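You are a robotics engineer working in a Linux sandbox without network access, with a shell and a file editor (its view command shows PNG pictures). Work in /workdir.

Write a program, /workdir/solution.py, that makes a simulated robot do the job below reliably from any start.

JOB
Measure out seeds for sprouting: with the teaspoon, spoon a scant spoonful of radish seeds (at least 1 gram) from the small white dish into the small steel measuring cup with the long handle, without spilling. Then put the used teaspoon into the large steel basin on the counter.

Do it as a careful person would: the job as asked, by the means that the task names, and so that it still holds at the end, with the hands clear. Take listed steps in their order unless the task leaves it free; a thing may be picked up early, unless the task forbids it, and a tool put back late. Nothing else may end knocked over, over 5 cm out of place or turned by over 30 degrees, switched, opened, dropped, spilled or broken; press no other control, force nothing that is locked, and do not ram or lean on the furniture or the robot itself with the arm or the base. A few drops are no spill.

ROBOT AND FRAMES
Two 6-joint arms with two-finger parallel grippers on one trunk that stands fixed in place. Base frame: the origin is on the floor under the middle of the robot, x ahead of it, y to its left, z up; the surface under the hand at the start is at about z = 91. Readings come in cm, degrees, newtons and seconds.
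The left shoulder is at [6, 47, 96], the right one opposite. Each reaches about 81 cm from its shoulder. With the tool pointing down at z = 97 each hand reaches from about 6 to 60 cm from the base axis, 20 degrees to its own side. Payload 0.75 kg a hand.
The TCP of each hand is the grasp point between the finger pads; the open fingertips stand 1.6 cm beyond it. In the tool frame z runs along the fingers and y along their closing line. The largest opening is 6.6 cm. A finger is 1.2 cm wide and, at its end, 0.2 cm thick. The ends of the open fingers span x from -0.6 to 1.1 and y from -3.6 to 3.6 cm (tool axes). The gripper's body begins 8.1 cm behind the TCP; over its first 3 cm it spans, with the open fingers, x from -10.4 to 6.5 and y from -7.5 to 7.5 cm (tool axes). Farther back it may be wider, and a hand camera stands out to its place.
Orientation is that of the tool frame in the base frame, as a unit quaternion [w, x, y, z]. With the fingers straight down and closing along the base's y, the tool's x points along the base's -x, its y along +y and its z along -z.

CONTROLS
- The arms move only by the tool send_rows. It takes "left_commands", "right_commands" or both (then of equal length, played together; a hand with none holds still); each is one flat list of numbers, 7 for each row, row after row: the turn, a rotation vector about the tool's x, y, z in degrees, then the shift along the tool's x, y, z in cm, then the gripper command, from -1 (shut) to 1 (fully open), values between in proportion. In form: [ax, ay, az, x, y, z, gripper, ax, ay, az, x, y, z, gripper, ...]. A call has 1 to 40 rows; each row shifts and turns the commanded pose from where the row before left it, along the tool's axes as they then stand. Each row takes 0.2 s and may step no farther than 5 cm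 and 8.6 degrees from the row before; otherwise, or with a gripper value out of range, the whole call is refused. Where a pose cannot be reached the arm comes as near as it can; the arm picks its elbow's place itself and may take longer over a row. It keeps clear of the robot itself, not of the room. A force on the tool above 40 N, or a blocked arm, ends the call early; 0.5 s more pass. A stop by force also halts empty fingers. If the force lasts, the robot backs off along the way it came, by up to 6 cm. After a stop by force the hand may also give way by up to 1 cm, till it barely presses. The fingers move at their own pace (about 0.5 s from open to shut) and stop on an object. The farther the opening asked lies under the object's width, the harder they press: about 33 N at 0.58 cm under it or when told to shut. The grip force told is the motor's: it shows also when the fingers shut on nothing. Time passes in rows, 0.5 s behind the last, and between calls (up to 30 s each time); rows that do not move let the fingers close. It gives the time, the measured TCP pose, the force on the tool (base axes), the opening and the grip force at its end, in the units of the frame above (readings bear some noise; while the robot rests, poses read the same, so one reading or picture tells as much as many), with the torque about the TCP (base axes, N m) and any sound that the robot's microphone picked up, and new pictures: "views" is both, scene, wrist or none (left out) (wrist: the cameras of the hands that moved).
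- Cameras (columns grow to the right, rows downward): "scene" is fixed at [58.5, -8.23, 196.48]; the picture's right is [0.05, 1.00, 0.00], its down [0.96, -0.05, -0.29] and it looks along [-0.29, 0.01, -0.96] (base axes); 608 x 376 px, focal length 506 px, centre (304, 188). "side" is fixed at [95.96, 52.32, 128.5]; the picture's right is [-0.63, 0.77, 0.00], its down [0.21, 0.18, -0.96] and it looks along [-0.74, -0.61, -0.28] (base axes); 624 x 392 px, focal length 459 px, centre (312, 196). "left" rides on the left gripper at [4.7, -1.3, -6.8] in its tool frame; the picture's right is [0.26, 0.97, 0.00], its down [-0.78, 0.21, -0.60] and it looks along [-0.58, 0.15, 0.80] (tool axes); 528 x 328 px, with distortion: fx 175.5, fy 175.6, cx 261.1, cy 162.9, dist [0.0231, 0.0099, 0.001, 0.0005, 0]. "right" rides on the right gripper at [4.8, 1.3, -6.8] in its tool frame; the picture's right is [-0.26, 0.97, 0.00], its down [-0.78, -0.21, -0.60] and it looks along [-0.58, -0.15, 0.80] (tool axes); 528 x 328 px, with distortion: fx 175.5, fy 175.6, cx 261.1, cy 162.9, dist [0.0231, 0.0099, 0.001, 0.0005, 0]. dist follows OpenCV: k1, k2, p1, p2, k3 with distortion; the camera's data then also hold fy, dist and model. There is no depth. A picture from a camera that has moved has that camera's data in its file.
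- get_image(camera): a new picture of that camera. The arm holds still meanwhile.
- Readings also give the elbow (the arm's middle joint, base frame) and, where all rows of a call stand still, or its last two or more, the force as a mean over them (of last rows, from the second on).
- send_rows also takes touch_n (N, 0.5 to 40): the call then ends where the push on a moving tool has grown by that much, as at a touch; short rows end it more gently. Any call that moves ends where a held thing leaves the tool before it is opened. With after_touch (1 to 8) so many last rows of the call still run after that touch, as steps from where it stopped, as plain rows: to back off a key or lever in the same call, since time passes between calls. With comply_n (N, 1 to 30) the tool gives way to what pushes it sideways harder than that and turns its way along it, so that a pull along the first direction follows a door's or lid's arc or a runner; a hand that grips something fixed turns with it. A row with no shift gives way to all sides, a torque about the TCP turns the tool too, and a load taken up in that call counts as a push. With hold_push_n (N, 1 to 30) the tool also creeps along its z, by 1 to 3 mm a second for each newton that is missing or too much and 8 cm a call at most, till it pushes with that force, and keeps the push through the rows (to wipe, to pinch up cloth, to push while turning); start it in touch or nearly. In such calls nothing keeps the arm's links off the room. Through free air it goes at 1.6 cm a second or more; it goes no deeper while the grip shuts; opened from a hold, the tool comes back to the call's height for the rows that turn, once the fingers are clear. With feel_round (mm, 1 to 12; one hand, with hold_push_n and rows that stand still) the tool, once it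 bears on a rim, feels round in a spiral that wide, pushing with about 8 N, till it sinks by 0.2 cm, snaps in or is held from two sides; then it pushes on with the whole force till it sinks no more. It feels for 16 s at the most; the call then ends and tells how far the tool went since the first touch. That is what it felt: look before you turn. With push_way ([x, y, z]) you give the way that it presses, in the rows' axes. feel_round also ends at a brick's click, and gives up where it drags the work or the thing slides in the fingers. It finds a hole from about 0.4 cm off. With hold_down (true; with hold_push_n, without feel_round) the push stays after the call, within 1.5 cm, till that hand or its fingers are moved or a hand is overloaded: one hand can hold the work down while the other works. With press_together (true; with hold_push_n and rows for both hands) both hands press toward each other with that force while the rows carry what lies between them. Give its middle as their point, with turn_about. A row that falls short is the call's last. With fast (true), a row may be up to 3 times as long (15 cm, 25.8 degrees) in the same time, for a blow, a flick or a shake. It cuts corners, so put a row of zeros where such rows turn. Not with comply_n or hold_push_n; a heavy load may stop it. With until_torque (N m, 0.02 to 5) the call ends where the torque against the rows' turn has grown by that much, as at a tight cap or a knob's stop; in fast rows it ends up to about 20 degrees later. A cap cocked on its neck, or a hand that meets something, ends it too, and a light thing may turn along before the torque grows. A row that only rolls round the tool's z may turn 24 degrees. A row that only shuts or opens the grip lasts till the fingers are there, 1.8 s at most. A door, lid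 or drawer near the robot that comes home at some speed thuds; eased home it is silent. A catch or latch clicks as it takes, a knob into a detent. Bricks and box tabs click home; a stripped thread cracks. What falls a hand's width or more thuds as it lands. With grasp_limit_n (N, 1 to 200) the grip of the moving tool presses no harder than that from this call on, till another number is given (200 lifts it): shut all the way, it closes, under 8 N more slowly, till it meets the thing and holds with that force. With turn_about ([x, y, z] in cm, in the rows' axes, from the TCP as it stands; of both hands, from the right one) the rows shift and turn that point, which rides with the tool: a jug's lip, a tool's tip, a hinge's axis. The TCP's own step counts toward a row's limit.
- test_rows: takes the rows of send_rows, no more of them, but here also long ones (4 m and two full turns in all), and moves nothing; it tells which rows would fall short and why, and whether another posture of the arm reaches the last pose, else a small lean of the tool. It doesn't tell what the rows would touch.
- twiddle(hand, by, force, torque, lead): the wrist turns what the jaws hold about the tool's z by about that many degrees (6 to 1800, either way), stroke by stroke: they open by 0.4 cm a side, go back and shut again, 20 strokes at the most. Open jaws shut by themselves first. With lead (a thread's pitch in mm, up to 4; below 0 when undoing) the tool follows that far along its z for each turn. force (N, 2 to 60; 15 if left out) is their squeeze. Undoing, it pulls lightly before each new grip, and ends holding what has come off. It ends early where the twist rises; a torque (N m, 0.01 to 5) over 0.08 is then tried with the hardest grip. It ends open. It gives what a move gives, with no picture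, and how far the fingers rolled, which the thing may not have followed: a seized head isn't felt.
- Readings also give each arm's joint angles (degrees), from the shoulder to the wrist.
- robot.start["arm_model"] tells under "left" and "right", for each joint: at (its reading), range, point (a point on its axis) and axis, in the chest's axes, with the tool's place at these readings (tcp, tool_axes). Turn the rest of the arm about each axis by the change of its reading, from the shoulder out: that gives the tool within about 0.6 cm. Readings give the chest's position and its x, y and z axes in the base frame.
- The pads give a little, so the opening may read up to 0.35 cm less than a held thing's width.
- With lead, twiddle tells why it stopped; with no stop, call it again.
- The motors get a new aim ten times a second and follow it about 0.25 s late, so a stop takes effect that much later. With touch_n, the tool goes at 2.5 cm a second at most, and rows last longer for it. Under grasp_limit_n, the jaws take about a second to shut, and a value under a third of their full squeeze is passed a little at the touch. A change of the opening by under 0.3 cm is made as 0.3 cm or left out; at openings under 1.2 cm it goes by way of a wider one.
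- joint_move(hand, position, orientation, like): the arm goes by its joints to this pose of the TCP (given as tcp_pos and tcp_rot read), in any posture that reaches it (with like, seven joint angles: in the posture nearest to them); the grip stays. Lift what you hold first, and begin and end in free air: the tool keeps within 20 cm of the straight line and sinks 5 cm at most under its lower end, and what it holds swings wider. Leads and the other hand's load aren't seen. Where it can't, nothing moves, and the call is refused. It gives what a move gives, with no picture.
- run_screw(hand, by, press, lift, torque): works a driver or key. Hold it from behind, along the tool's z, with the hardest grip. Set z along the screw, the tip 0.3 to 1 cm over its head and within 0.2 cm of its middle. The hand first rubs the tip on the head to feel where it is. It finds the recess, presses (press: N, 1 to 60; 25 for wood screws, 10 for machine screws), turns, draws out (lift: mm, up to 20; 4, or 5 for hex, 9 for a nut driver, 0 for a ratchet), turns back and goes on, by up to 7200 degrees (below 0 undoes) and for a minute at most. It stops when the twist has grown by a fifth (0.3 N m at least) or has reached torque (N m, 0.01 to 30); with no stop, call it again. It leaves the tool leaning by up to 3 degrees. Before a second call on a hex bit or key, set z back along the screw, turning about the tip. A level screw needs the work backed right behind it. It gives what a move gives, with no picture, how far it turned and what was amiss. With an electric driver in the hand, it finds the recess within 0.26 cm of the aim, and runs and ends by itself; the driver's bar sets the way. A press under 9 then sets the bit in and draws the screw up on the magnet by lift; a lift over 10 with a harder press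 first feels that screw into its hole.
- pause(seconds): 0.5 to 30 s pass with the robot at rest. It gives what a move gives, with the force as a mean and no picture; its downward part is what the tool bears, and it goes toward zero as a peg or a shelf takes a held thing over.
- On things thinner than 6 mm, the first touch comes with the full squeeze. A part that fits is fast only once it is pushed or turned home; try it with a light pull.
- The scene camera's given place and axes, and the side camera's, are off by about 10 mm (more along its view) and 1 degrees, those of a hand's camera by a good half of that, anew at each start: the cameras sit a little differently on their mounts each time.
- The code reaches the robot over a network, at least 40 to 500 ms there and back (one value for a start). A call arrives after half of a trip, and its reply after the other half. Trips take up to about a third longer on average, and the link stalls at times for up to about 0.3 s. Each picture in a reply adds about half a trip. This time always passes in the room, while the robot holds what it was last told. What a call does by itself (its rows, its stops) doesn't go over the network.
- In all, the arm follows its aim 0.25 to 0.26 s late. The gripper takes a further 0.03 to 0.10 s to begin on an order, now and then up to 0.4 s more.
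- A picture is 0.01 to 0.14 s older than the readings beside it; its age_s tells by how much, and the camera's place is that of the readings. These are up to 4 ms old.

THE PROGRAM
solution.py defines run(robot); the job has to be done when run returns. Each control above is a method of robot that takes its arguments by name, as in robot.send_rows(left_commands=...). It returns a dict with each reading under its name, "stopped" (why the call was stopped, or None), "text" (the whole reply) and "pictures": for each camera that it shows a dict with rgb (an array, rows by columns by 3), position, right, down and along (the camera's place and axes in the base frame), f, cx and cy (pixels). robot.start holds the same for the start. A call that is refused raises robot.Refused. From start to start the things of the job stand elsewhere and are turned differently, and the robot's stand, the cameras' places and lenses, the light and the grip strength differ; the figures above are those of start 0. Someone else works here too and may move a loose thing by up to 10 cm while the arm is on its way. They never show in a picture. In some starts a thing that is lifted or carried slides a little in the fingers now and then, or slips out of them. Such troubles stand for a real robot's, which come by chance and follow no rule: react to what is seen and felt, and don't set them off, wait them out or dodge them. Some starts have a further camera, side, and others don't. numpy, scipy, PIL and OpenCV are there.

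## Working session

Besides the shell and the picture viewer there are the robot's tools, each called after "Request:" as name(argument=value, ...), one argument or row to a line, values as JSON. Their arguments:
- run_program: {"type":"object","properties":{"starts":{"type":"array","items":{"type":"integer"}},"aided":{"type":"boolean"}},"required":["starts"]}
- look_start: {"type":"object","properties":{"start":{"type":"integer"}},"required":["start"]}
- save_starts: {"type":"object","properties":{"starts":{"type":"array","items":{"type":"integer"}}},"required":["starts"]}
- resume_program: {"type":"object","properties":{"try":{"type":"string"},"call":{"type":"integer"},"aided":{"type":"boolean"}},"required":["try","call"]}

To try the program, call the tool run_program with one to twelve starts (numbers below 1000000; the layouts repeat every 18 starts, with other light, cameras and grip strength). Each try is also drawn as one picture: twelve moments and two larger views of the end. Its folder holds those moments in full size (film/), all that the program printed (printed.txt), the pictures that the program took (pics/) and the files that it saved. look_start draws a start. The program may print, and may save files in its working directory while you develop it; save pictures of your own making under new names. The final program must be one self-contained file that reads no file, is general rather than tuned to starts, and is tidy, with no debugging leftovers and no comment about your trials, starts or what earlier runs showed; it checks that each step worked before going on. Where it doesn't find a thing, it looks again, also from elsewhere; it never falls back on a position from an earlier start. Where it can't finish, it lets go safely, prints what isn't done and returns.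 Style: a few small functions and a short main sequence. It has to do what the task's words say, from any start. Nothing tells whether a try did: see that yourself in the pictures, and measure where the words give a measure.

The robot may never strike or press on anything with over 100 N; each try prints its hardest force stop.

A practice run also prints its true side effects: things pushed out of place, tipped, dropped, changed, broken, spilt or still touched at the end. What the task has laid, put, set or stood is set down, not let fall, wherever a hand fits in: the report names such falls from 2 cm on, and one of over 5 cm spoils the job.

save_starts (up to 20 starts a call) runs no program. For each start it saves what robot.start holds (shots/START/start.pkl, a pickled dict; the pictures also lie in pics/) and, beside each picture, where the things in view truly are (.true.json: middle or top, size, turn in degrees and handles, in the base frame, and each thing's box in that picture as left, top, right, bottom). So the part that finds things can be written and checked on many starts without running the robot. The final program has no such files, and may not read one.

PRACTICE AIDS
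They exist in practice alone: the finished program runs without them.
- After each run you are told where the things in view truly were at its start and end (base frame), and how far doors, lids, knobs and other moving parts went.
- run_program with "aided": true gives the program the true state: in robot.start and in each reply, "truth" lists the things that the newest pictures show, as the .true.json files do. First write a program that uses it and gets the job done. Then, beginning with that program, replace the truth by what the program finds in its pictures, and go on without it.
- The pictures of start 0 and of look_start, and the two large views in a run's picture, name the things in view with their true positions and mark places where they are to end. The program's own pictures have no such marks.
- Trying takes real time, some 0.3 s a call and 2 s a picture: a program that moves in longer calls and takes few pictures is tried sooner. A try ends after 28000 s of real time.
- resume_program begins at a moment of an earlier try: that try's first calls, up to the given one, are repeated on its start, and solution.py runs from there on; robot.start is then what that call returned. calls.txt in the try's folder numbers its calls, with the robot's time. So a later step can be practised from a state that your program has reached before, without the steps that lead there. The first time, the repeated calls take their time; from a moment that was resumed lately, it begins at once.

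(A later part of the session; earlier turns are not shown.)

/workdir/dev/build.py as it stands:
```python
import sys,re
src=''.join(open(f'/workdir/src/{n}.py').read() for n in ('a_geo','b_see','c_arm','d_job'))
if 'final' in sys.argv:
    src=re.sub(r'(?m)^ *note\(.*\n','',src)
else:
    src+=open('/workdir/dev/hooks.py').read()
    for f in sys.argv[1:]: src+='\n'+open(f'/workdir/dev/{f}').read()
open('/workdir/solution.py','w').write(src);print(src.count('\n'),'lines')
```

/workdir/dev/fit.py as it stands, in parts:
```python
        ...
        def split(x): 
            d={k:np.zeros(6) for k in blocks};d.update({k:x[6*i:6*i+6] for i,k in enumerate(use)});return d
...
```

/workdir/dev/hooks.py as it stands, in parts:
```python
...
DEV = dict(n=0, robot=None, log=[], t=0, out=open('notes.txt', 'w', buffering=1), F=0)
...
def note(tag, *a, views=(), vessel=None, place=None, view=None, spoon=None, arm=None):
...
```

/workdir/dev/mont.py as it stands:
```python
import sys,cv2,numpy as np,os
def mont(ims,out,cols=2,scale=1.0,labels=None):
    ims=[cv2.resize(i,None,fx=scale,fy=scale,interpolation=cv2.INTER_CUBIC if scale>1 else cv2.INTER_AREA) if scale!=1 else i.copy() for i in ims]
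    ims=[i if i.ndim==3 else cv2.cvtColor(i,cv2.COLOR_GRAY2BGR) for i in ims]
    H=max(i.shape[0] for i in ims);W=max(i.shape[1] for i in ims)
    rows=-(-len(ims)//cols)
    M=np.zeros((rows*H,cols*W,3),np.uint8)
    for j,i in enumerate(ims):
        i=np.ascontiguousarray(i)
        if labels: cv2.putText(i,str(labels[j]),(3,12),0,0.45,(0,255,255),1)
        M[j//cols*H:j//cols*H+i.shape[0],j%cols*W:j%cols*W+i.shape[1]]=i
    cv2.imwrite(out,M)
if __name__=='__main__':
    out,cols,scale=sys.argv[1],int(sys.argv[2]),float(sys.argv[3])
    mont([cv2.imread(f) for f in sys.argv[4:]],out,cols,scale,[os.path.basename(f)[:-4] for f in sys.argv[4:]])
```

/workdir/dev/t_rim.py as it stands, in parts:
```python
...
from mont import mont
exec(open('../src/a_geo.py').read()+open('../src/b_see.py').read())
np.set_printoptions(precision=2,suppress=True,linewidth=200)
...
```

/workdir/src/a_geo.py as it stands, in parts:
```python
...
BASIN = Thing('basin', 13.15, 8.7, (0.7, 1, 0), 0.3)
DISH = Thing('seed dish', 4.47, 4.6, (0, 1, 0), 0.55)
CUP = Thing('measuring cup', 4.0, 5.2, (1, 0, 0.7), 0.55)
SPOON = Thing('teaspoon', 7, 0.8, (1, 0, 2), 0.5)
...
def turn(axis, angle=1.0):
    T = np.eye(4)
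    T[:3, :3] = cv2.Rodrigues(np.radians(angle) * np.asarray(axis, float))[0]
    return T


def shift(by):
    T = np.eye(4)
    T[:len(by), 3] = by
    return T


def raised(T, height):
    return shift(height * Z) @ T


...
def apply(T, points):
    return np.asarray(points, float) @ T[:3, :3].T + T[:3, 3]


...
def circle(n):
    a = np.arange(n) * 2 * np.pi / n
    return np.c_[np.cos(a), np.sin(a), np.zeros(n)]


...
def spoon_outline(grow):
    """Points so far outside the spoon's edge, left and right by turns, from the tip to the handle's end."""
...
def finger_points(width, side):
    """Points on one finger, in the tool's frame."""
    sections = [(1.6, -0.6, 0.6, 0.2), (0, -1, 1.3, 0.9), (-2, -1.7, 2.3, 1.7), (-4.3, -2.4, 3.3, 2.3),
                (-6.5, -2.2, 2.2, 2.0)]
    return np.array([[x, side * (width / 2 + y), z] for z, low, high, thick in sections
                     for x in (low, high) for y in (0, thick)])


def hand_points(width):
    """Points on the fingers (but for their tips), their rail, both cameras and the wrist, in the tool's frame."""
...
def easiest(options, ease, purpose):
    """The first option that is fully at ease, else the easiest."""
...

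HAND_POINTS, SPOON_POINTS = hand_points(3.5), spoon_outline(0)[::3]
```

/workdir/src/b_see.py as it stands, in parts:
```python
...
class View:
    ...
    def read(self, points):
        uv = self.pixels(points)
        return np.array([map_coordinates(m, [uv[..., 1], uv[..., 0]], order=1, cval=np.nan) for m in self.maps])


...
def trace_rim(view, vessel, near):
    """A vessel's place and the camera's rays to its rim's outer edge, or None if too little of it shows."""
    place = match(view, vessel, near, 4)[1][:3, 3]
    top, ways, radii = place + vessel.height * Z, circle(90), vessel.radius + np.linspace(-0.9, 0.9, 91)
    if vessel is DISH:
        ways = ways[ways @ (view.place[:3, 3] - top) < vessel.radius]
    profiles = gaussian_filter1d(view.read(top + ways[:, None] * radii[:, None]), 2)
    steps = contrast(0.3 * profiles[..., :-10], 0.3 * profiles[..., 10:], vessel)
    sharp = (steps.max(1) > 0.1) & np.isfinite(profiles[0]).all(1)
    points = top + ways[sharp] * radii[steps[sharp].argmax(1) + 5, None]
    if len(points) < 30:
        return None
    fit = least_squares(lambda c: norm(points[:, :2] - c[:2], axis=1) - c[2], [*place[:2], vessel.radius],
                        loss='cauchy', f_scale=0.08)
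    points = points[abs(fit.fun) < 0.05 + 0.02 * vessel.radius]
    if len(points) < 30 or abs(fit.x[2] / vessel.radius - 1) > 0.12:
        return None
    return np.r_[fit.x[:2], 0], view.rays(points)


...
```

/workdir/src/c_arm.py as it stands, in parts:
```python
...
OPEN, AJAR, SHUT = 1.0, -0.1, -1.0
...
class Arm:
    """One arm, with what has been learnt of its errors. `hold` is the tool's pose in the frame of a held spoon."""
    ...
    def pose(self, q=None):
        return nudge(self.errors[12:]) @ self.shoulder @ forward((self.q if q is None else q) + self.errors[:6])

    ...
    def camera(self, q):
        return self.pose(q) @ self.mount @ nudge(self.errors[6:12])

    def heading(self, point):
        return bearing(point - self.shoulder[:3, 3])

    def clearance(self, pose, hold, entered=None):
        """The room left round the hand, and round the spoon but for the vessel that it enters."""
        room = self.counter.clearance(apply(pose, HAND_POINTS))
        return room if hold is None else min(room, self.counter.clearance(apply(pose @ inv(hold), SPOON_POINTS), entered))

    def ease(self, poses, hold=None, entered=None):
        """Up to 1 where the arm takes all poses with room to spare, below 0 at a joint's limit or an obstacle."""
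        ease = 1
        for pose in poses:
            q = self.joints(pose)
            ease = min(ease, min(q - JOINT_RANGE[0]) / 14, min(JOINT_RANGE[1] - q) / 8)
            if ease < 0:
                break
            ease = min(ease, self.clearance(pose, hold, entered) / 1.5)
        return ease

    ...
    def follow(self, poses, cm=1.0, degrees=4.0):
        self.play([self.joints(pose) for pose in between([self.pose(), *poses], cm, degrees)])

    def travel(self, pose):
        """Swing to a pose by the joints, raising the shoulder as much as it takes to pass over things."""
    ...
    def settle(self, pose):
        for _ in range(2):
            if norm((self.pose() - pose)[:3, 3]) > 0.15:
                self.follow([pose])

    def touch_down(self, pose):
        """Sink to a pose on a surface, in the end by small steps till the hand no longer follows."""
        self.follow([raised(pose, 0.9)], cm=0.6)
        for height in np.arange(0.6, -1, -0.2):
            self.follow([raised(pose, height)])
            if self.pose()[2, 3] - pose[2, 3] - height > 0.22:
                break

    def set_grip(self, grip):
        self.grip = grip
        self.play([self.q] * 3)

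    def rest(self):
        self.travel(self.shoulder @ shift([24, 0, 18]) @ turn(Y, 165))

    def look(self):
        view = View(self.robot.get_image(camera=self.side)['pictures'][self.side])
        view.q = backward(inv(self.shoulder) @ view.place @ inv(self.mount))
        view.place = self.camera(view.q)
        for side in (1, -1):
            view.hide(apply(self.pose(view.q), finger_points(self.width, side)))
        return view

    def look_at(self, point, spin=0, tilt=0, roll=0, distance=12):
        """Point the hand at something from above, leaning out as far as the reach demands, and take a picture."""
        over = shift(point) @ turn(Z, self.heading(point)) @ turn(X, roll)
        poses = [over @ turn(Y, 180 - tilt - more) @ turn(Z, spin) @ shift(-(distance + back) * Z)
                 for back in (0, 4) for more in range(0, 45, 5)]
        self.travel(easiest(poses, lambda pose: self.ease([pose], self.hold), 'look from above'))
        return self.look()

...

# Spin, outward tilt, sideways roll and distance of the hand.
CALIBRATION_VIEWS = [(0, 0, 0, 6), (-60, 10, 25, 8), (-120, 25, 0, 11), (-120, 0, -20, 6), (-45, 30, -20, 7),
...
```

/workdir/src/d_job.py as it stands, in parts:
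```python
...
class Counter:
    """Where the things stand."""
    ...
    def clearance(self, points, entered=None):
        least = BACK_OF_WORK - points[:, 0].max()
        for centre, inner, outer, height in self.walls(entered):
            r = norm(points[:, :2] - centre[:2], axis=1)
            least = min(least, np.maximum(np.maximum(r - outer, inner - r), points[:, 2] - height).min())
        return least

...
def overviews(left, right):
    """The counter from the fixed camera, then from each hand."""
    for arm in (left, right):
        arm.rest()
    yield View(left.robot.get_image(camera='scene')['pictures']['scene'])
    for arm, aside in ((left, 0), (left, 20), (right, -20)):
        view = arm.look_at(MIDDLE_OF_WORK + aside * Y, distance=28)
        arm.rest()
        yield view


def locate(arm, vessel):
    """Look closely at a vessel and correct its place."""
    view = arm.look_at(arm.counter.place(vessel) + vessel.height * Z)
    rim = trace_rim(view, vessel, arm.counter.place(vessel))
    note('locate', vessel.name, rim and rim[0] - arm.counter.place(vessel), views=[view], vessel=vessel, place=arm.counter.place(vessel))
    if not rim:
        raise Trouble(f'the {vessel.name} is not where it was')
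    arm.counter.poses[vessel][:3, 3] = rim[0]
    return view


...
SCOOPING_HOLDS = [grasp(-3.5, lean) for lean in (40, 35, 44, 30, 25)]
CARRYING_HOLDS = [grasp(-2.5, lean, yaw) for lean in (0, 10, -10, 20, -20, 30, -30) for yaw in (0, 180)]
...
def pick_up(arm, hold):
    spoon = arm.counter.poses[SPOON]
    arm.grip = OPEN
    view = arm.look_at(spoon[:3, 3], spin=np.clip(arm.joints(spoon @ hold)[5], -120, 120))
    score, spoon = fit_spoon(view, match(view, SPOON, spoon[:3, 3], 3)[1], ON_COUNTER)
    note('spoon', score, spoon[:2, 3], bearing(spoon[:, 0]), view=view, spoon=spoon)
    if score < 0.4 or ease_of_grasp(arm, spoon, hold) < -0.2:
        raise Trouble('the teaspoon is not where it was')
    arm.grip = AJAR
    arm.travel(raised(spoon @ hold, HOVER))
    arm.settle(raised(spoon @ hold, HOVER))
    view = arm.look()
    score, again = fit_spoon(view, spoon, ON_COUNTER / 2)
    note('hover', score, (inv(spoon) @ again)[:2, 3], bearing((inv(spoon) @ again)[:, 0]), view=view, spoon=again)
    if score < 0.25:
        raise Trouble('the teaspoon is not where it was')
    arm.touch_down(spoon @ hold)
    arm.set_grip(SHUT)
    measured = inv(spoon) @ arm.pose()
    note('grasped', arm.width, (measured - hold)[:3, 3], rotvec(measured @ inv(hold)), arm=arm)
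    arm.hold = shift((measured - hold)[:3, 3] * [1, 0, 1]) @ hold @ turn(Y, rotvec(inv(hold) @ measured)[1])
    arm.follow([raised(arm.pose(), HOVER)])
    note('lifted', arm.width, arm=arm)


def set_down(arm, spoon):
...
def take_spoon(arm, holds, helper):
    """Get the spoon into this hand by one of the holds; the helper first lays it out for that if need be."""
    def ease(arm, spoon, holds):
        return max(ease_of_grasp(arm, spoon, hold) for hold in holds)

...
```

```bash
cd /workdir && python3 - <<'E'
a=open('src/c_arm.py').read()
i,j=a.index('    def look_at'),a.index('        for _ in range(2):\n            rims')
a=a[:i]+'''    def look_at(self, point, distance, spin=0, tilt=0, roll=0):
        """Aim the camera at a point from above, leaning out as far as the reach demands, and take a picture."""
        over = shift(point) @ turn(Z, self.heading(point)) @ turn(X, roll)
        sight = turn(Y, 21) @ shift(-self.mount[:3, 3] * [1, -1, 1])
        poses = [over @ turn(Y, 180 - tilt - more) @ turn(Z, spin) @ shift(-(distance + back) * Z) @ sight
                 for back in (0, 4) for more in range(0, 50, 4)]
        self.travel(easiest(poses, lambda pose: self.ease([pose]), 'look from above'))
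        return self.look()

    def calibrate(self, vessel):
        """Learn the arm's errors from how a vessel's rim appears from many sides."""
        if self.calibrated:
            return
        place = self.counter.place(vessel)
        views = [self.look_at(place + vessel.height * Z, distance + 1.4 * vessel.radius, spin, tilt, roll)
                 for distance, spin, tilt, roll in CALIBRATION_VIEWS]
'''+a[j:]
i=a.index('# Spin, outward')
a=a[:i]+'''# Distance, spin, outward tilt and sideways roll of the camera.
CALIBRATION_VIEWS = [(11, -50, 0, -15), (20, -100, 0, 20), (12, -150, 30, 0), (11, -140, 0, -20), (12, -60, 30, -25),
                     (20, 0, 0, 0), (11, 70, 0, 20), (11, 145, 0, 15), (18, 135, 30, -10), (12, 50, 10, -25)]
'''
open('src/c_arm.py','w').write(a)
a=open('src/b_see.py').read()
a=a.replace("circle(90), vessel.radius","circle(120), vessel.radius")
open('src/b_see.py','w').write(a)
a=open('src/d_job.py').read()
a=a.replace("distance=28)","35)").replace("vessel.height * Z)\n    rim","vessel.height * Z, 10 + 1.4 * vessel.radius)\n    rim").replace("arm.look_at(spoon[:3, 3], spin=","arm.look_at(spoon[:3, 3], 19, spin=")
open('src/d_job.py','w').write(a)
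E
cat > dev/x_setup.py <<'E'
def true_poses(robot, counter):
    T = {}
    for c in ('side', 'scene'): T.update({t['name']: t for t in robot.get_image(camera=c)['truth']})
    P = lambda n, k='centre': shift(T[n][k][:2]) @ turn(Z, T[n]['yaw'])
    for k, n in ((BASIN, 'steel basin'), (DISH, 'radish seed dish'), (CUP, 'measuring cup'), (SPOON, 'teaspoon')):
        if n in T: counter.poses[k] = P(n) @ shift(-4.35 * X * (k is CUP))

def shot(robot, tag, cam='scene'):
    DEV['n'] += 1
    cv2.imwrite(f's{DEV["n"]:03d}_{tag}_{cam}.png', robot.get_image(camera=cam)['pictures'][cam]['rgb'][..., ::-1])

def carry(arm, vessel, to, z=0, dyaw=0):
    c = arm.counter
    p = c.poses.pop(vessel)[:3, 3]
    opts = []
    for lean in (10, 20, 30):
        for yaw in sorted(range(-90, 91, 10), key=abs):
            for s in (1, -1):
                H = turn(Z, arm.heading(p) + yaw) @ shift([0, s * (vessel.radius - 0.2), vessel.height - 0.8]) @ turn(Y, 180 - lean)
                A, B = shift(p) @ H, shift([*to, z]) @ turn(Z, dyaw) @ H
                opts.append([raised(A, 5), A, raised(A, 11 if arm.side == 'right' else 3), raised(B, 9 if arm.side == 'right' else 3), B])
    path = easiest(opts, arm.ease, 'carry')
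    arm.grip = AJAR
    arm.travel(path[0]); arm.settle(path[0]); arm.follow(path[1:2]); arm.set_grip(SHUT)
    arm.follow([path[2], path[3], raised(path[4], 1)]); arm.follow([path[4]]); arm.set_grip(AJAR); arm.follow([raised(path[4], 5)])
    arm.rest(); true_poses(arm.robot, c)

def _run(robot):
    c = Counter(); L, R = Arm(robot, 'left', c), Arm(robot, 'right', c)
    true_poses(robot, c); c.front = 24
    L.calibrate(DISH); L.rest(); R.calibrate(BASIN); R.rest()
    take_spoon(R, CARRYING_HOLDS[:6], L)
    set_down(R, shift([33, -42]) @ turn(Z, 0)); R.rest()
    carry(L, CUP, (30, 6), dyaw=60); carry(R, CUP, (64, -36), 1.8, -60); shot(robot, 'cup')
    carry(L, DISH, (30, 6)); carry(R, DISH, (50, -42))
    R.grip = OPEN; locate(R, DISH)
    take_spoon(R, SCOOPING_HOLDS[:1], R)
    shot(robot, 'ready')
    print(R.errors.round(3).tolist(), R.hold.round(4).tolist(), {k.name: v[:2, 3] for k, v in c.poses.items()})
E
python3 dev/build.py x_setup.py
```

```text
778 lines
```

Request:
run_program(
  starts=[1],
  aided=true,
)

```text
start 1: the program ran to its end; ended at 221 s after 122 calls; force stops 0; side effects: measuring cup was pushed out of place; basin was pushed out of place; picture: runs/013_start1/film.png
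truly, at the start (base frame, cm): teaspoon middle [26.5, 8.9, 91.7], turned -79.0 degrees; radish seed dish middle [45.4, 9.6, 93.3], turned 13.0 degrees; measuring cup middle [52.2, 33.0, 93.6], turned 0.0 degrees; basin top [44.0, -13.0, 91.4], turned -90.0 degrees; kitchen scale tare button middle [56.8, -42.1, 92.9], slid to -0.0 (shut 0.0, open 0.2); steel basin middle [44.0, -13.0, 95.4], turned -90.0 degrees; kitchen scale middle [65.0, -36.0, 91.9], turned -86.0 degrees
truly, at the end (base frame, cm): teaspoon middle [33.7, -42.1, 91.7], turned 1.0 degrees; radish seed dish middle [45.4, 9.6, 93.3], turned 12.0 degrees; measuring cup middle [32.5, 9.1, 93.6], turned 50.0 degrees; basin top [58.6, -51.0, 92.5], turned -143.0 degrees; steel basin middle [58.7, -51.5, 96.5], turned -143.0 degrees; kitchen scale middle [65.0, -36.0, 91.9], turned -86.0 degrees; rag middle [66.8, 38.2, 91.5], its own corners [[52.5, 45.9, 91.1], [62.4, 24.5, 91.1], [77.5, 28.9, 92.4], [58.6, 43.1, 91.4]], 61% lying open
truly, parts that move: kitchen scale tare button slides from 0 (shut) to 2 (open) mm: -0 at the start, -0 to -0 on the way, -0 at the end; seed cupboard drawer slides from 0 (shut) to 475 (open) mm: 0 at the start, 0 to 0 on the way, 0 at the end
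line 736, in run
    try: _run(_Spy(robot))
         ~~~~^^^^^^^^^^^^^
  File "solution.py", line 774, in _run
    carry(L, DISH, (30, 6)); carry(R, DISH, (50, -42))
    ~~~~~^^^^^^^^^^^^^^^^^^
  File "solution.py", line 761, in carry
    path = easiest(opts, arm.ease, 'carry')
  File "solution.py", line 125, in easiest
    raise Trouble(f'no way to {purpose}')
<run_path>.Trouble: no way to carry
```

```bash
cd /workdir && grep -E "calib|grasped|lifted|down|ease|TEXT" runs/013_start1/notes.txt | cut -c1-200; python3 dev/mont.py pics/m.png 2 1.2 runs/013_start1/s*cup_scene.png runs/013_start1/film/09*
```

```text
1 36.5 calibrate left 10 19.05 [-0.2  -0.12  0.06  0.28 -1.02  4.29  0.02 -0.02  0.17  0.35  0.14 -0.71  0.16  0.1   0.01 -0.35 -0.02 -0.03] F31
2 82.3 calibrate right 10 12.29 [-0.01  0.31 -0.11 -1.92  3.    0.09 -0.16  0.08  0.04  0.39 -0.45 -0.69 -0.21 -0.06  0.12  0.53  0.45  0.03] F28
5 105.7 grasped 0.64 [ 0.05  0.   -0.05] [ 0.05 -0.41  0.48] F19
6 107.1 lifted 0.64 TRUE [26.6, 8.7, 94.8] -78.0 0 EST [26.51  8.87 94.82] -78 0 F9
7 115.6 down 0.64 [ 0.06 -0.02 -0.05] TRUE [28.1, -0.2, 91.7] -90.0 0 EST [28.07 -0.03 91.66] -90 0 F23
10 139.0 grasped 0.7 [0.18 0.   0.26] [-0.25 -0.34 -0.12] F31
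11 140.6 lifted 0.7 TRUE [28.3, 0.1, 95.6] -90.0 1 EST [28.34  0.62 95.49] -91 1 F15
12 152.8 down 0.7 [ 0.   -0.05  0.09] TRUE [33.7, -42.1, 91.7] 1.0 0 EST [ 33.01 -42.06  91.8 ] 0 0 F21
    path = easiest(opts, arm.ease, 'carry')
```

View /workdir/pics/m.png

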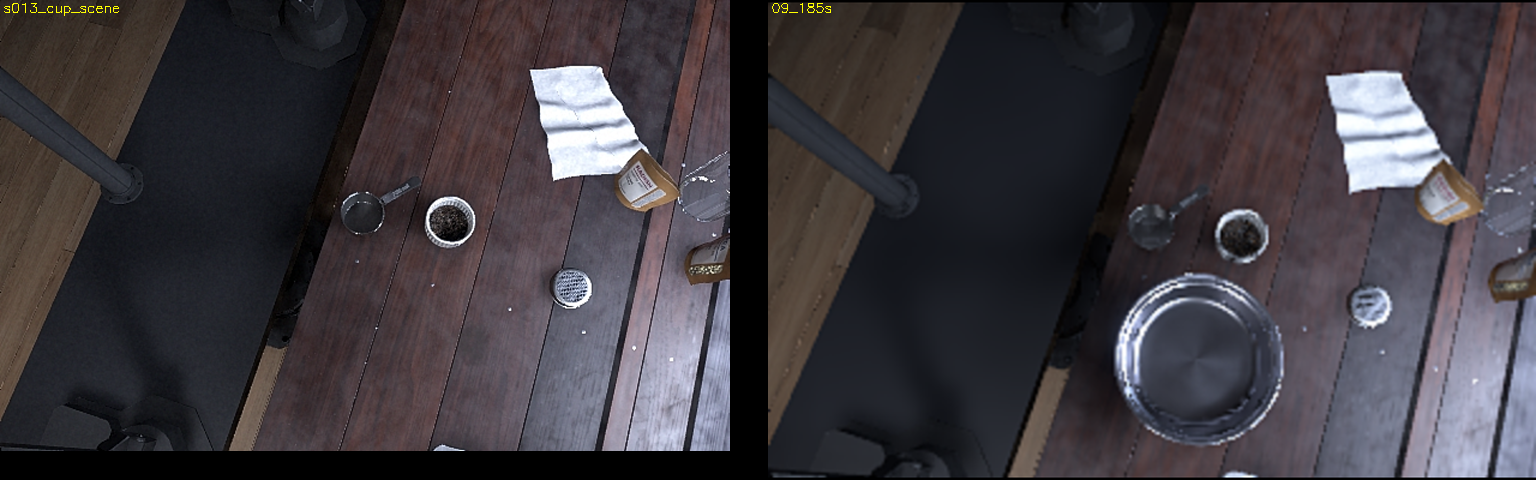

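```bash
cd /workdir && tail -22 runs/013_start1/calls.txt | cut -c1-200; ls runs/013_start1/film runs/013_start1/pics | tr '\n' ' ' | tail -c 600
```

```text
101 170.8 s send_rows
102 175.6 s send_rows
103 176.5 s send_rows
104 177.9 s send_rows
105 179.7 s send_rows
106 185.1 s send_rows
107 185.1 s get_image
108 185.2 s get_image
109 191.2 s send_rows
110 192.2 s send_rows
111 192.9 s send_rows
112 194.5 s send_rows
113 195.8 s send_rows
114 203.7 s send_rows
115 211.4 s send_rows
116 212.7 s send_rows
117 214.1 s send_rows
118 215.9 s send_rows
119 221.1 s send_rows
120 221.1 s get_image
121 221.2 s get_image
122 221.3 s get_image
.png 042_right.json 042_right.png 044_right.json 044_right.png 047_right.json 047_right.png 049_right.json 049_right.png 052_right.json 052_right.png 054_right.json 054_right.png 059_left.json 059_left.png 061_left.json 061_left.png 072_left.json 072_left.png 074_left.json 074_left.png 084_left.json 084_left.png 091_right.json 091_right.png 094_right.json 094_right.png 102_right.json 102_right.png 104_right.json 104_right.png 113_right.json 113_right.png 131_side.json 131_side.png 132_scene.json 132_scene.png 146_side.json 146_side.png 147_scene.json 147_scene.png 148_scene.json 148_scene.png 
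```

View /workdir/runs/013_start1/film.png

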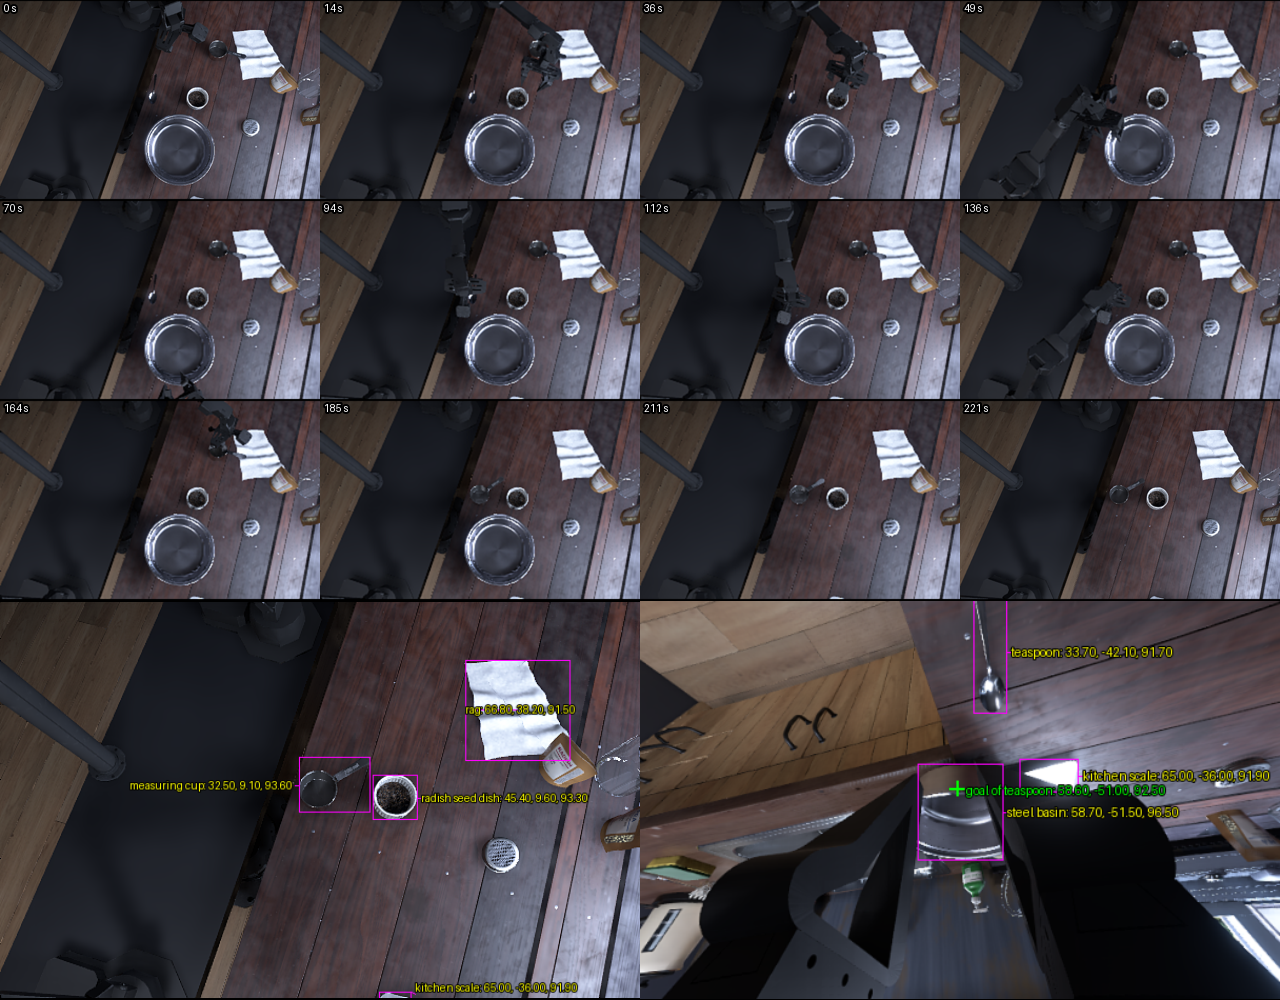

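```bash
cd /workdir && cat > dev/x_re.py <<'E'
def _run(robot):
    c = Counter(); L, R = Arm(robot, 'left', c), Arm(robot, 'right', c)
    R.errors = np.array([-0.01, 0.31, -0.11, -1.92, 3., 0.09, -0.16, 0.08, 0.04, 0.39, -0.45, -0.69, -0.21, -0.06, 0.12, 0.53, 0.45, 0.03])
    true_poses(robot, c); print({k.name: v[:2, 3] for k, v in c.poses.items()})
    play = R.play
    def p(path):
        for part in np.array_split(path, len(path) // 12 + 1):
            play(part); shot(robot, 'x', 'side'); print(R.pose()[:3, 3], R.pose()[:3, 2], R.width, round(R.clearance(R.pose(), None), 1))
            if DEV['n'] > 8: 1 / 0
    R.play = p
    carry(R, CUP, (64, -36), 1.8, -60)
E
python3 dev/build.py x_setup.py x_re.py
```

```text
790 lines
```

Request:
resume_program(
  try="013_start1",
  call=106,
  aided=true,
)

```text
start 1: the program ran to its end; ended at 185 s after 0 calls; force stops 0; side effects: measuring cup was pushed out of place; picture: runs/014_start1/film.png
truly, at the start (base frame, cm): teaspoon middle [26.5, 8.9, 91.7], turned -79.0 degrees; radish seed dish middle [45.4, 9.6, 93.3], turned 13.0 degrees; measuring cup middle [52.2, 33.0, 93.6], turned 0.0 degrees; basin top [44.0, -13.0, 91.4], turned -90.0 degrees; kitchen scale tare button middle [56.8, -42.1, 92.9], slid to -0.0 (shut 0.0, open 0.2); steel basin middle [44.0, -13.0, 95.4], turned -90.0 degrees; kitchen scale middle [65.0, -36.0, 91.9], turned -86.0 degrees
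truly, at the end (base frame, cm): teaspoon middle [33.7, -42.1, 91.7], turned 1.0 degrees; radish seed dish middle [45.4, 9.6, 93.3], turned 13.0 degrees; measuring cup middle [32.5, 9.4, 93.6], turned 53.0 degrees; basin top [44.0, -13.0, 91.4], turned -90.0 degrees; steel basin middle [44.0, -13.0, 95.4], turned -90.0 degrees; kitchen scale middle [65.0, -36.0, 91.9], turned -86.0 degrees; rag middle [66.8, 38.2, 91.5], its own corners [[52.5, 45.9, 91.1], [62.4, 24.5, 91.1], [77.5, 28.9, 92.4], [58.6, 43.1, 91.4]], 61% lying open
truly, parts that move: kitchen scale tare button slides from 0 (shut) to 2 (open) mm: -0 at the start, -0 to -0 on the way, -0 at the end; seed cupboard drawer slides from 0 (shut) to 475 (open) mm: 0 at the start, 0 to 0 on the way, 0 at the end; right crockery cupboard door turns from 0 (shut) to 108 (open) degrees: 0 at the start, 0 to 0 on the way, 0 at the end
    ~~~~^^^^^^^^^^^^^
  File "solution.py", line 781, in _run
    c = Counter(); L, R = Arm(robot, 'left', c), Arm(robot, 'right', c)
                          ~~~^^^^^^^^^^^^^^^^^^
  File "solution.py", line 311, in __init__
    self.mount = inv(self.pose()) @ camera_pose(robot.start['pictures'][side])
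                                                ~~~~~~~~~~~~~~~~~~~~~~~^^^^^^
KeyError: 'left'
```

```bash
cd /workdir && sed -i "s/camera_pose(robot.start\['pictures'\]\[side\])/camera_pose(robot.get_image(camera=side)['pictures'][side])/" src/c_arm.py && python3 dev/build.py x_setup.py x_re.py
```

```text
790 lines
```

Request:
resume_program(
  try="013_start1",
  call=106,
  aided=true,
)

```text
start 1: the program ran to its end; ended at 203 s after 22 calls; force stops 0; side effects: measuring cup was pushed out of place; measuring cup is still touched; picture: runs/015_start1/film.png
truly, at the start (base frame, cm): teaspoon middle [26.5, 8.9, 91.7], turned -79.0 degrees; radish seed dish middle [45.4, 9.6, 93.3], turned 13.0 degrees; measuring cup middle [52.2, 33.0, 93.6], turned 0.0 degrees; basin top [44.0, -13.0, 91.4], turned -90.0 degrees; kitchen scale tare button middle [56.8, -42.1, 92.9], slid to -0.0 (shut 0.0, open 0.2); steel basin middle [44.0, -13.0, 95.4], turned -90.0 degrees; kitchen scale middle [65.0, -36.0, 91.9], turned -86.0 degrees
truly, at the end (base frame, cm): radish seed dish middle [45.4, 9.6, 93.3], turned 13.0 degrees; measuring cup middle [39.9, 0.4, 103.5], turned 44.0 degrees; basin top [44.0, -13.0, 91.4], turned -90.0 degrees; steel basin middle [44.0, -13.0, 95.4], turned -90.0 degrees; mesh lid middle [70.0, 5.0, 91.9], turned -90.0 degrees; kitchen scale middle [65.0, -36.0, 91.9], turned -86.0 degrees; rag middle [66.8, 38.2, 91.5], its own corners [[52.5, 45.9, 91.1], [62.4, 24.5, 91.1], [77.5, 28.9, 92.4], [58.6, 43.1, 91.4]], 61% lying open
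truly, parts that move: kitchen scale tare button slides from 0 (shut) to 2 (open) mm: -0 at the start, -0 to -0 on the way, -0 at the end
{'basin': array([ 44., -13.]), 'seed dish': array([45.4,  9.6]), 'measuring cup': array([29.88,  5.93]), 'teaspoon': array([ 33.7, -42.1])}
[ 39.88 -34.    22.24] [ 0.28  0.07 -0.96] 2.98 14.6
[ 41.48 -14.54  17.1 ] [ 0.27  0.15 -0.95] 2.98 9.3
[32.64  3.26  9.07] [ 0.24  0.24 -0.94] 2.98 2.6
[32.71  3.38  9.04] [ 0.25  0.24 -0.94] 2.98 2.7
[32.38  3.27  9.15] [ 0.23  0.24 -0.94] 2.98 2.8
[32.72  3.16  4.92] [ 0.24  0.25 -0.94] 2.98 1.9
[32.81  3.16  4.82] [ 0.25  0.25 -0.94] 0.38 1.9
[32.56  3.2  15.3 ] [ 0.24  0.25 -0.94] 0.35 7.5
[38.85 -5.42 15.15] [ 0.29  0.18 -0.94] 0.35 7.3
~~~~~~~~^^^^^^^^^^^^^^^^^^^^^^^^^^^^^^^^^^^^^^^^
  File "solution.py", line 364, in follow
    self.play([self.joints(pose) for pose in between([self.pose(), *poses], cm, degrees)])
    ~~~~~~~~~^^^^^^^^^^^^^^^^^^^^^^^^^^^^^^^^^^^^^^^^^^^^^^^^^^^^^^^^^^^^^^^^^^^^^^^^^^^^^
  File "solution.py", line 788, in p
    if DEV['n'] > 8: 1 / 0
                     ~~^~~
ZeroDivisionError: division by zero
```

```bash
cd /workdir && python3 dev/mont.py pics/m.png 3 0.9 $(ls runs/015_start1/s0*side.png | head -6)
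```

```text
(no output)
```

View /workdir/pics/m.png

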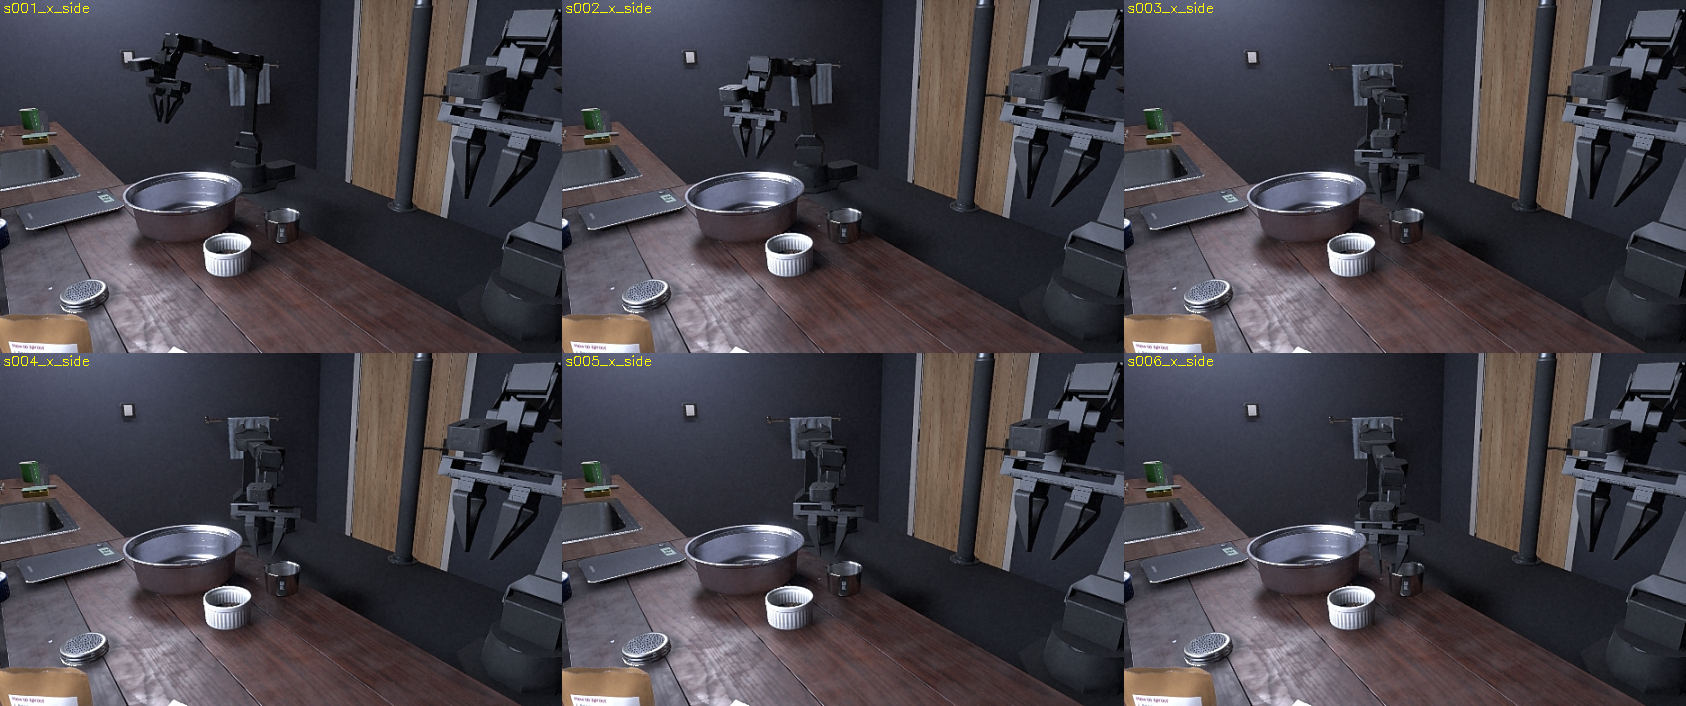

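```bash
cd /workdir && cat > dev/x_peek.py <<'E'
def _run(robot):
    print([l for l in robot.start['text'].split('\n') if not l.startswith(('left','chest'))]); shot(robot, 'p', 'side'); shot(robot, 'p', 'right')
E
python3 dev/build.py x_setup.py x_peek.py
```

```text
781 lines
```

Request:
resume_program(
  try="013_start1",
  call=113,
)

```text
start 1: the program ran to its end; ended at 196 s after 2 calls; force stops 0; side effects: measuring cup was pushed out of place; basin was pushed out of place; basin is still touched; picture: runs/016_start1/film.png
truly, at the start (base frame, cm): teaspoon middle [26.5, 8.9, 91.7], turned -79.0 degrees; radish seed dish middle [45.4, 9.6, 93.3], turned 13.0 degrees; measuring cup middle [52.2, 33.0, 93.6], turned 0.0 degrees; basin top [44.0, -13.0, 91.4], turned -90.0 degrees; kitchen scale tare button middle [56.8, -42.1, 92.9], slid to -0.0 (shut 0.0, open 0.2); steel basin middle [44.0, -13.0, 95.4], turned -90.0 degrees; kitchen scale middle [65.0, -36.0, 91.9], turned -86.0 degrees
truly, at the end (base frame, cm): teaspoon middle [33.7, -42.1, 91.7], turned 1.0 degrees; radish seed dish middle [45.4, 9.6, 93.3], turned 13.0 degrees; measuring cup middle [32.6, 9.2, 93.6], turned 55.0 degrees; basin top [39.7, -6.6, 91.5], turned -96.0 degrees; steel basin middle [39.7, -6.6, 95.5], turned -96.0 degrees; mesh lid middle [70.0, 5.0, 91.9], turned -90.0 degrees; rag middle [66.8, 38.2, 91.5], its own corners [[52.5, 45.9, 91.1], [62.4, 24.5, 91.1], [77.5, 28.9, 92.4], [58.6, 43.1, 91.4]], 61% lying open
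truly, parts that move: kitchen scale tare button slides from 0 (shut) to 2 (open) mm: -0 at the start, -0 to -0 on the way, -0 at the end
['time: 195.8', 'right_tcp_pos: [32.38, 3.56, 96.31]', 'right_tcp_rot: [0.18, -0.373, 0.905, 0.094]', 'right_contact_force: [0.7, 5.1, 9.0]', 'right_mean force: [1.35, 3.82, 9.6]', 'right_ft_torque: [-1.39, -0.96, -0.72]', 'right_grip_width: 1.41', 'right_gripper_force: 33.2', 'right_joint angles: [64.4, 28.9, 0.0, 70.2, -6.6, 58.4, 21.9]', 'right_elbow: [14.48, -29.19, 119.42]', "right joints allow a turn about the tool's z of: [150.0, -190.0]"]
```

```bash
cd /workdir && python3 dev/mont.py pics/m.png 2 1.2 runs/016_start1/s0*.png
```

```text
(no output)
```

View /workdir/pics/m.png

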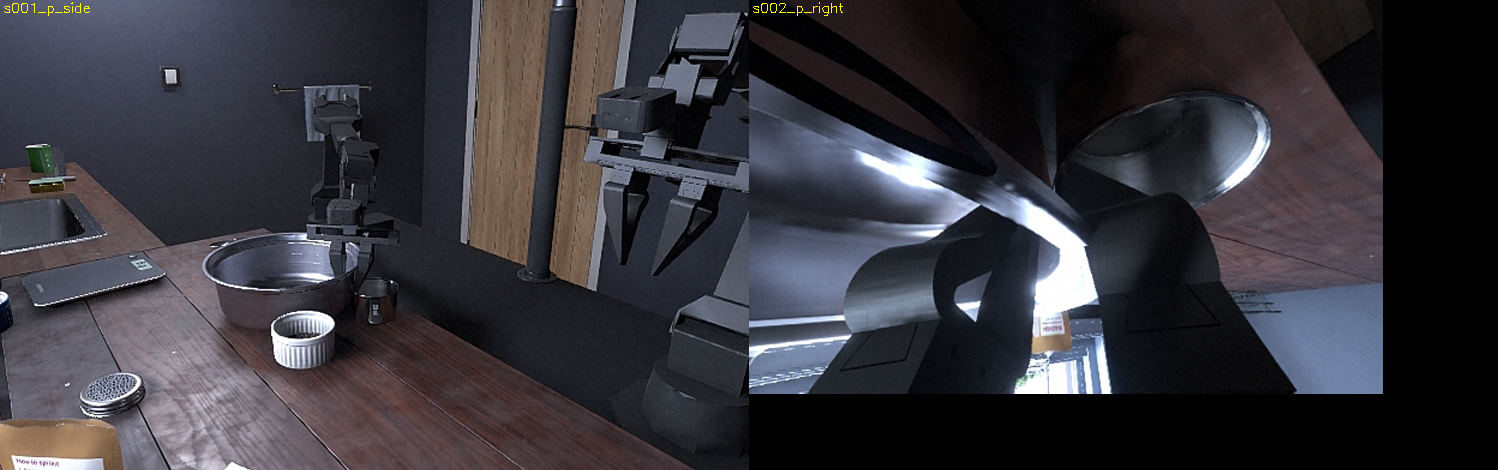

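```bash
cd /workdir && python3 - <<'E'
a=open('src/a_geo.py').read()
a=a.replace("HAND_POINTS, SPOON_POINTS = hand_points(3.5), spoon_outline(0)[::3]","HAND_POINTS, SPOON_POINTS = hand_points(3.5), spoon_outline(0)[::3]\nFINGERTIPS = np.vstack([finger_points(3.5, side)[:8] for side in (1, -1)])")
open('src/a_geo.py','w').write(a)
a=open('src/c_arm.py').read()
i,j=a.index('    def clearance'),a.index('    def ease')
a=a[:i]+'''    def clearance(self, pose, hold, entered=None):
        """The room left round the hand and its spoon. The spoon and fingertips may come close to a vessel they enter."""
        ends = FINGERTIPS if hold is None else np.vstack([FINGERTIPS, apply(inv(hold), SPOON_POINTS)])
        return min(self.counter.clearance(apply(pose, HAND_POINTS)), self.counter.clearance(apply(pose, ends), entered))

'''+a[j:]
open('src/c_arm.py','w').write(a)
E
sed -i "s/shot(robot, 'cup')/R.grip = OPEN; R.look_at(np.array([58,-36,2.]), 22, spin=140); shot(robot, 'cup', 'right'); R.rest()/; s/(30, 6), dyaw/(29, 6.5), dyaw/; s/DISH, (30, 6))/DISH, (29, 6.5))/" dev/x_setup.py; python3 dev/build.py x_setup.py
```

```text
779 lines
```

Request:
run_program(
  starts=[1],
  aided=true,
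)

```text
start 1: the program ran to its end; ended at 314 s after 169 calls; force stops 0; side effects: measuring cup was pushed out of place; radish dish was pushed out of place; picture: runs/017_start1/film.png
truly, at the start (base frame, cm): teaspoon middle [26.5, 8.9, 91.7], turned -79.0 degrees; radish seed dish middle [45.4, 9.6, 93.3], turned 13.0 degrees; measuring cup middle [52.2, 33.0, 93.6], turned 0.0 degrees; basin top [44.0, -13.0, 91.4], turned -90.0 degrees; kitchen scale tare button middle [56.8, -42.1, 92.9], slid to -0.0 (shut 0.0, open 0.2); steel basin middle [44.0, -13.0, 95.4], turned -90.0 degrees; kitchen scale middle [65.0, -36.0, 91.9], turned -86.0 degrees
truly, at the end (base frame, cm): teaspoon middle [33.8, -41.5, 91.7], turned 0.0 degrees; radish seed dish middle [50.0, -41.9, 93.3], turned -2.0 degrees; measuring cup middle [68.6, -36.1, 95.4], turned -2.0 degrees; basin top [44.0, -13.0, 91.4], turned -90.0 degrees; steel basin middle [44.0, -13.0, 95.4], turned -90.0 degrees; kitchen scale middle [65.0, -36.0, 91.9], turned -86.0 degrees; rag middle [66.8, 38.2, 91.5], its own corners [[52.5, 45.9, 91.1], [62.4, 24.5, 91.1], [77.5, 28.9, 92.4], [58.6, 43.1, 91.4]], 61% lying open
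truly, parts that move: kitchen scale tare button slides from 0 (shut) to 2 (open) mm: -0 at the start, -0 to -0 on the way, -0 at the end; seed cupboard drawer slides from 0 (shut) to 475 (open) mm: 0 at the start, 0 to 0 on the way, 0 at the end; dial turns from 0 (shut) to 355 (open) degrees: 0 at the start, 0 to 0 on the way, 0 at the end
[-0.011, 0.289, -0.146, -1.946, 2.976, 0.124, -0.224, 0.073, 0.032, 0.394, -0.498, -0.683, -0.213, -0.057, 0.112, 0.505, 0.432, 0.016] [[-0.7551, 0.0, 0.6557, -4.4597], [0.0, 1.0, 0.0, 0.0], [-0.6557, 0.0, -0.7551, 2.6012], [0.0, 0.0, 0.0, 1.0]] {'basin': array([ 44., -13.]), 'teaspoon': array([ 33.7, -42.1]), 'measuring cup': array([ 64.25, -35.95]), 'seed dish': array([ 49.62, -41.92])}
```

```bash
cd /workdir && python3 dev/mont.py pics/m.png 2 1.2 runs/017_start1/s0*right.png; tail -3 runs/017_start1/calls.txt
```

```text
167 313.7 s send_rows
168 313.8 s get_image
169 313.9 s get_image
```

View /workdir/pics/m.png

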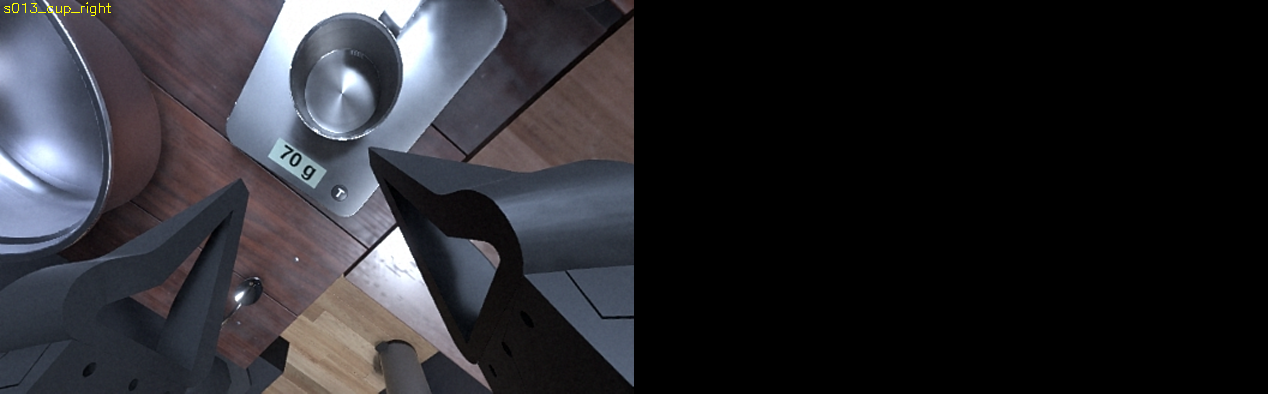

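```bash
cd /workdir && grep -E "calib|grasped|lifted|down|ease|TEXT|hover|spoon" runs/017_start1/notes.txt | cut -c1-200 | tail -6; tail -16 runs/017_start1/calls.txt | tr '\n' ';'; python3 dev/mont.py pics/m.png 3 0.55 $(ls runs/017_start1/v0*.jpg | tail -3)
```

```text
12 154.4 down 0.7 [ 0.   -0.09  0.1 ] TRUE [33.7, -42.1, 91.7] 1.0 1 EST [ 33.01 -42.09  91.81] 0 0 F19
15 298.2 ease grasp the teaspoon 0.47 F0
16 302.2 spoon 0.71 [ 33.06 -41.9 ] 0.39 F16
17 308.4 hover 0.61 [ 0.33 -0.17] -0.68 F11
18 312.2 grasped 0.0 [0.07 0.1  0.99] [ 0.35 -0.97  0.2 ] F12
19 313.7 lifted 0.0 TRUE [33.8, -41.5, 91.7] 0.0 0 EST [ 32.91 -41.63  95.01] 1 1 F12
154 292.6 s get_image;155 298.2 s send_rows;156 298.3 s get_image;157 302.2 s send_rows;158 302.2 s get_image;159 306.8 s send_rows;160 307.6 s send_rows;161 308.4 s send_rows;162 308.4 s get_image;163 310.1 s send_rows;164 310.9 s send_rows;165 312.2 s send_rows;166 312.3 s get_image;167 313.7 s send_rows;168 313.8 s get_image;169 313.9 s get_image;
```

View /workdir/pics/m.png

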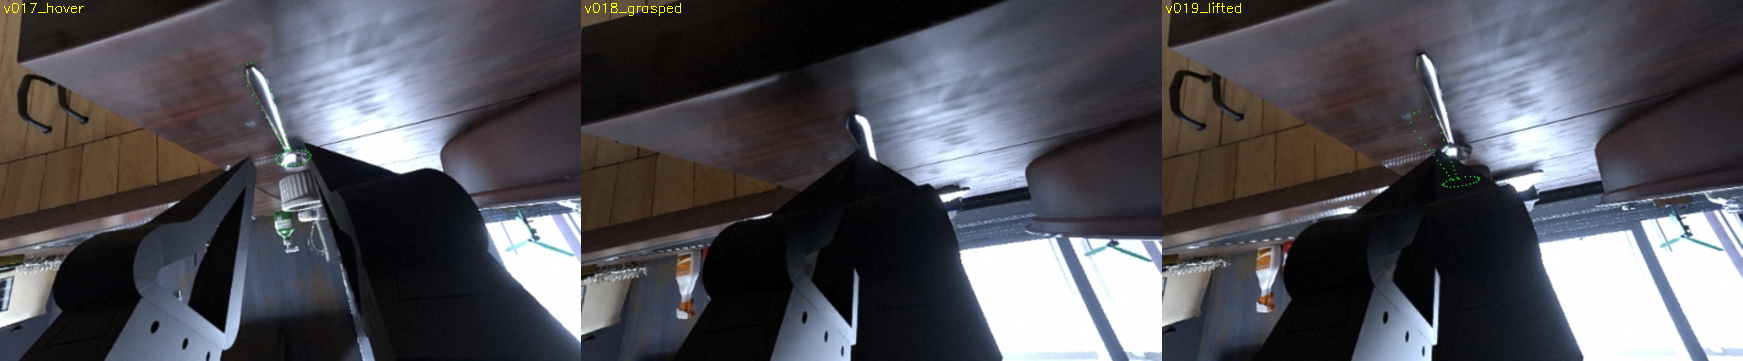

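```bash
cd /workdir && python3 - <<'E'
a=open('src/c_arm.py').read()
i,j=a.index('        self.follow([raised(pose, 0.9)]'),a.index('    def set_grip')
a=a[:i]+'''        self.follow([raised(pose, 0.7)], cm=0.6)
        heights = []
        for _ in range(14):
            heights.append((self.pose() - pose)[2, 3])
            if heights[-1] < -0.9 or len(heights) > 2 and heights[-3] - 0.12 < heights[-1] < 0.5:
                break
            self.follow([raised(pose, heights[-1] - 0.22)])
        note('touch', np.array(heights))

'''+a[j:]
open('src/c_arm.py','w').write(a)
E
cat > dev/x_scoop.py <<'E'
def setup(robot):
    c = Counter(); R = Arm(robot, 'right', c); R.calibrated = True
    R.errors = np.array([-0.011, 0.289, -0.146, -1.946, 2.976, 0.124, -0.224, 0.073, 0.032, 0.394, -0.498, -0.683, -0.213, -0.057, 0.112, 0.505, 0.432, 0.016])
    c.poses = {BASIN: shift([44, -13]), SPOON: shift([33.7, -42.1]), CUP: shift([64.25, -35.95, 1.8]), DISH: shift([50, -41.9])}
    return c, R
def _run(robot):
    c, R = setup(robot); R.calibrated = False; R.calibrate(DISH)
    take_spoon(R, SCOOPING_HOLDS[:1], R)
    print(R.errors.round(3).tolist(), R.hold.round(5).tolist())
E
python3 dev/build.py x_setup.py x_scoop.py
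```

```text
792 lines
```

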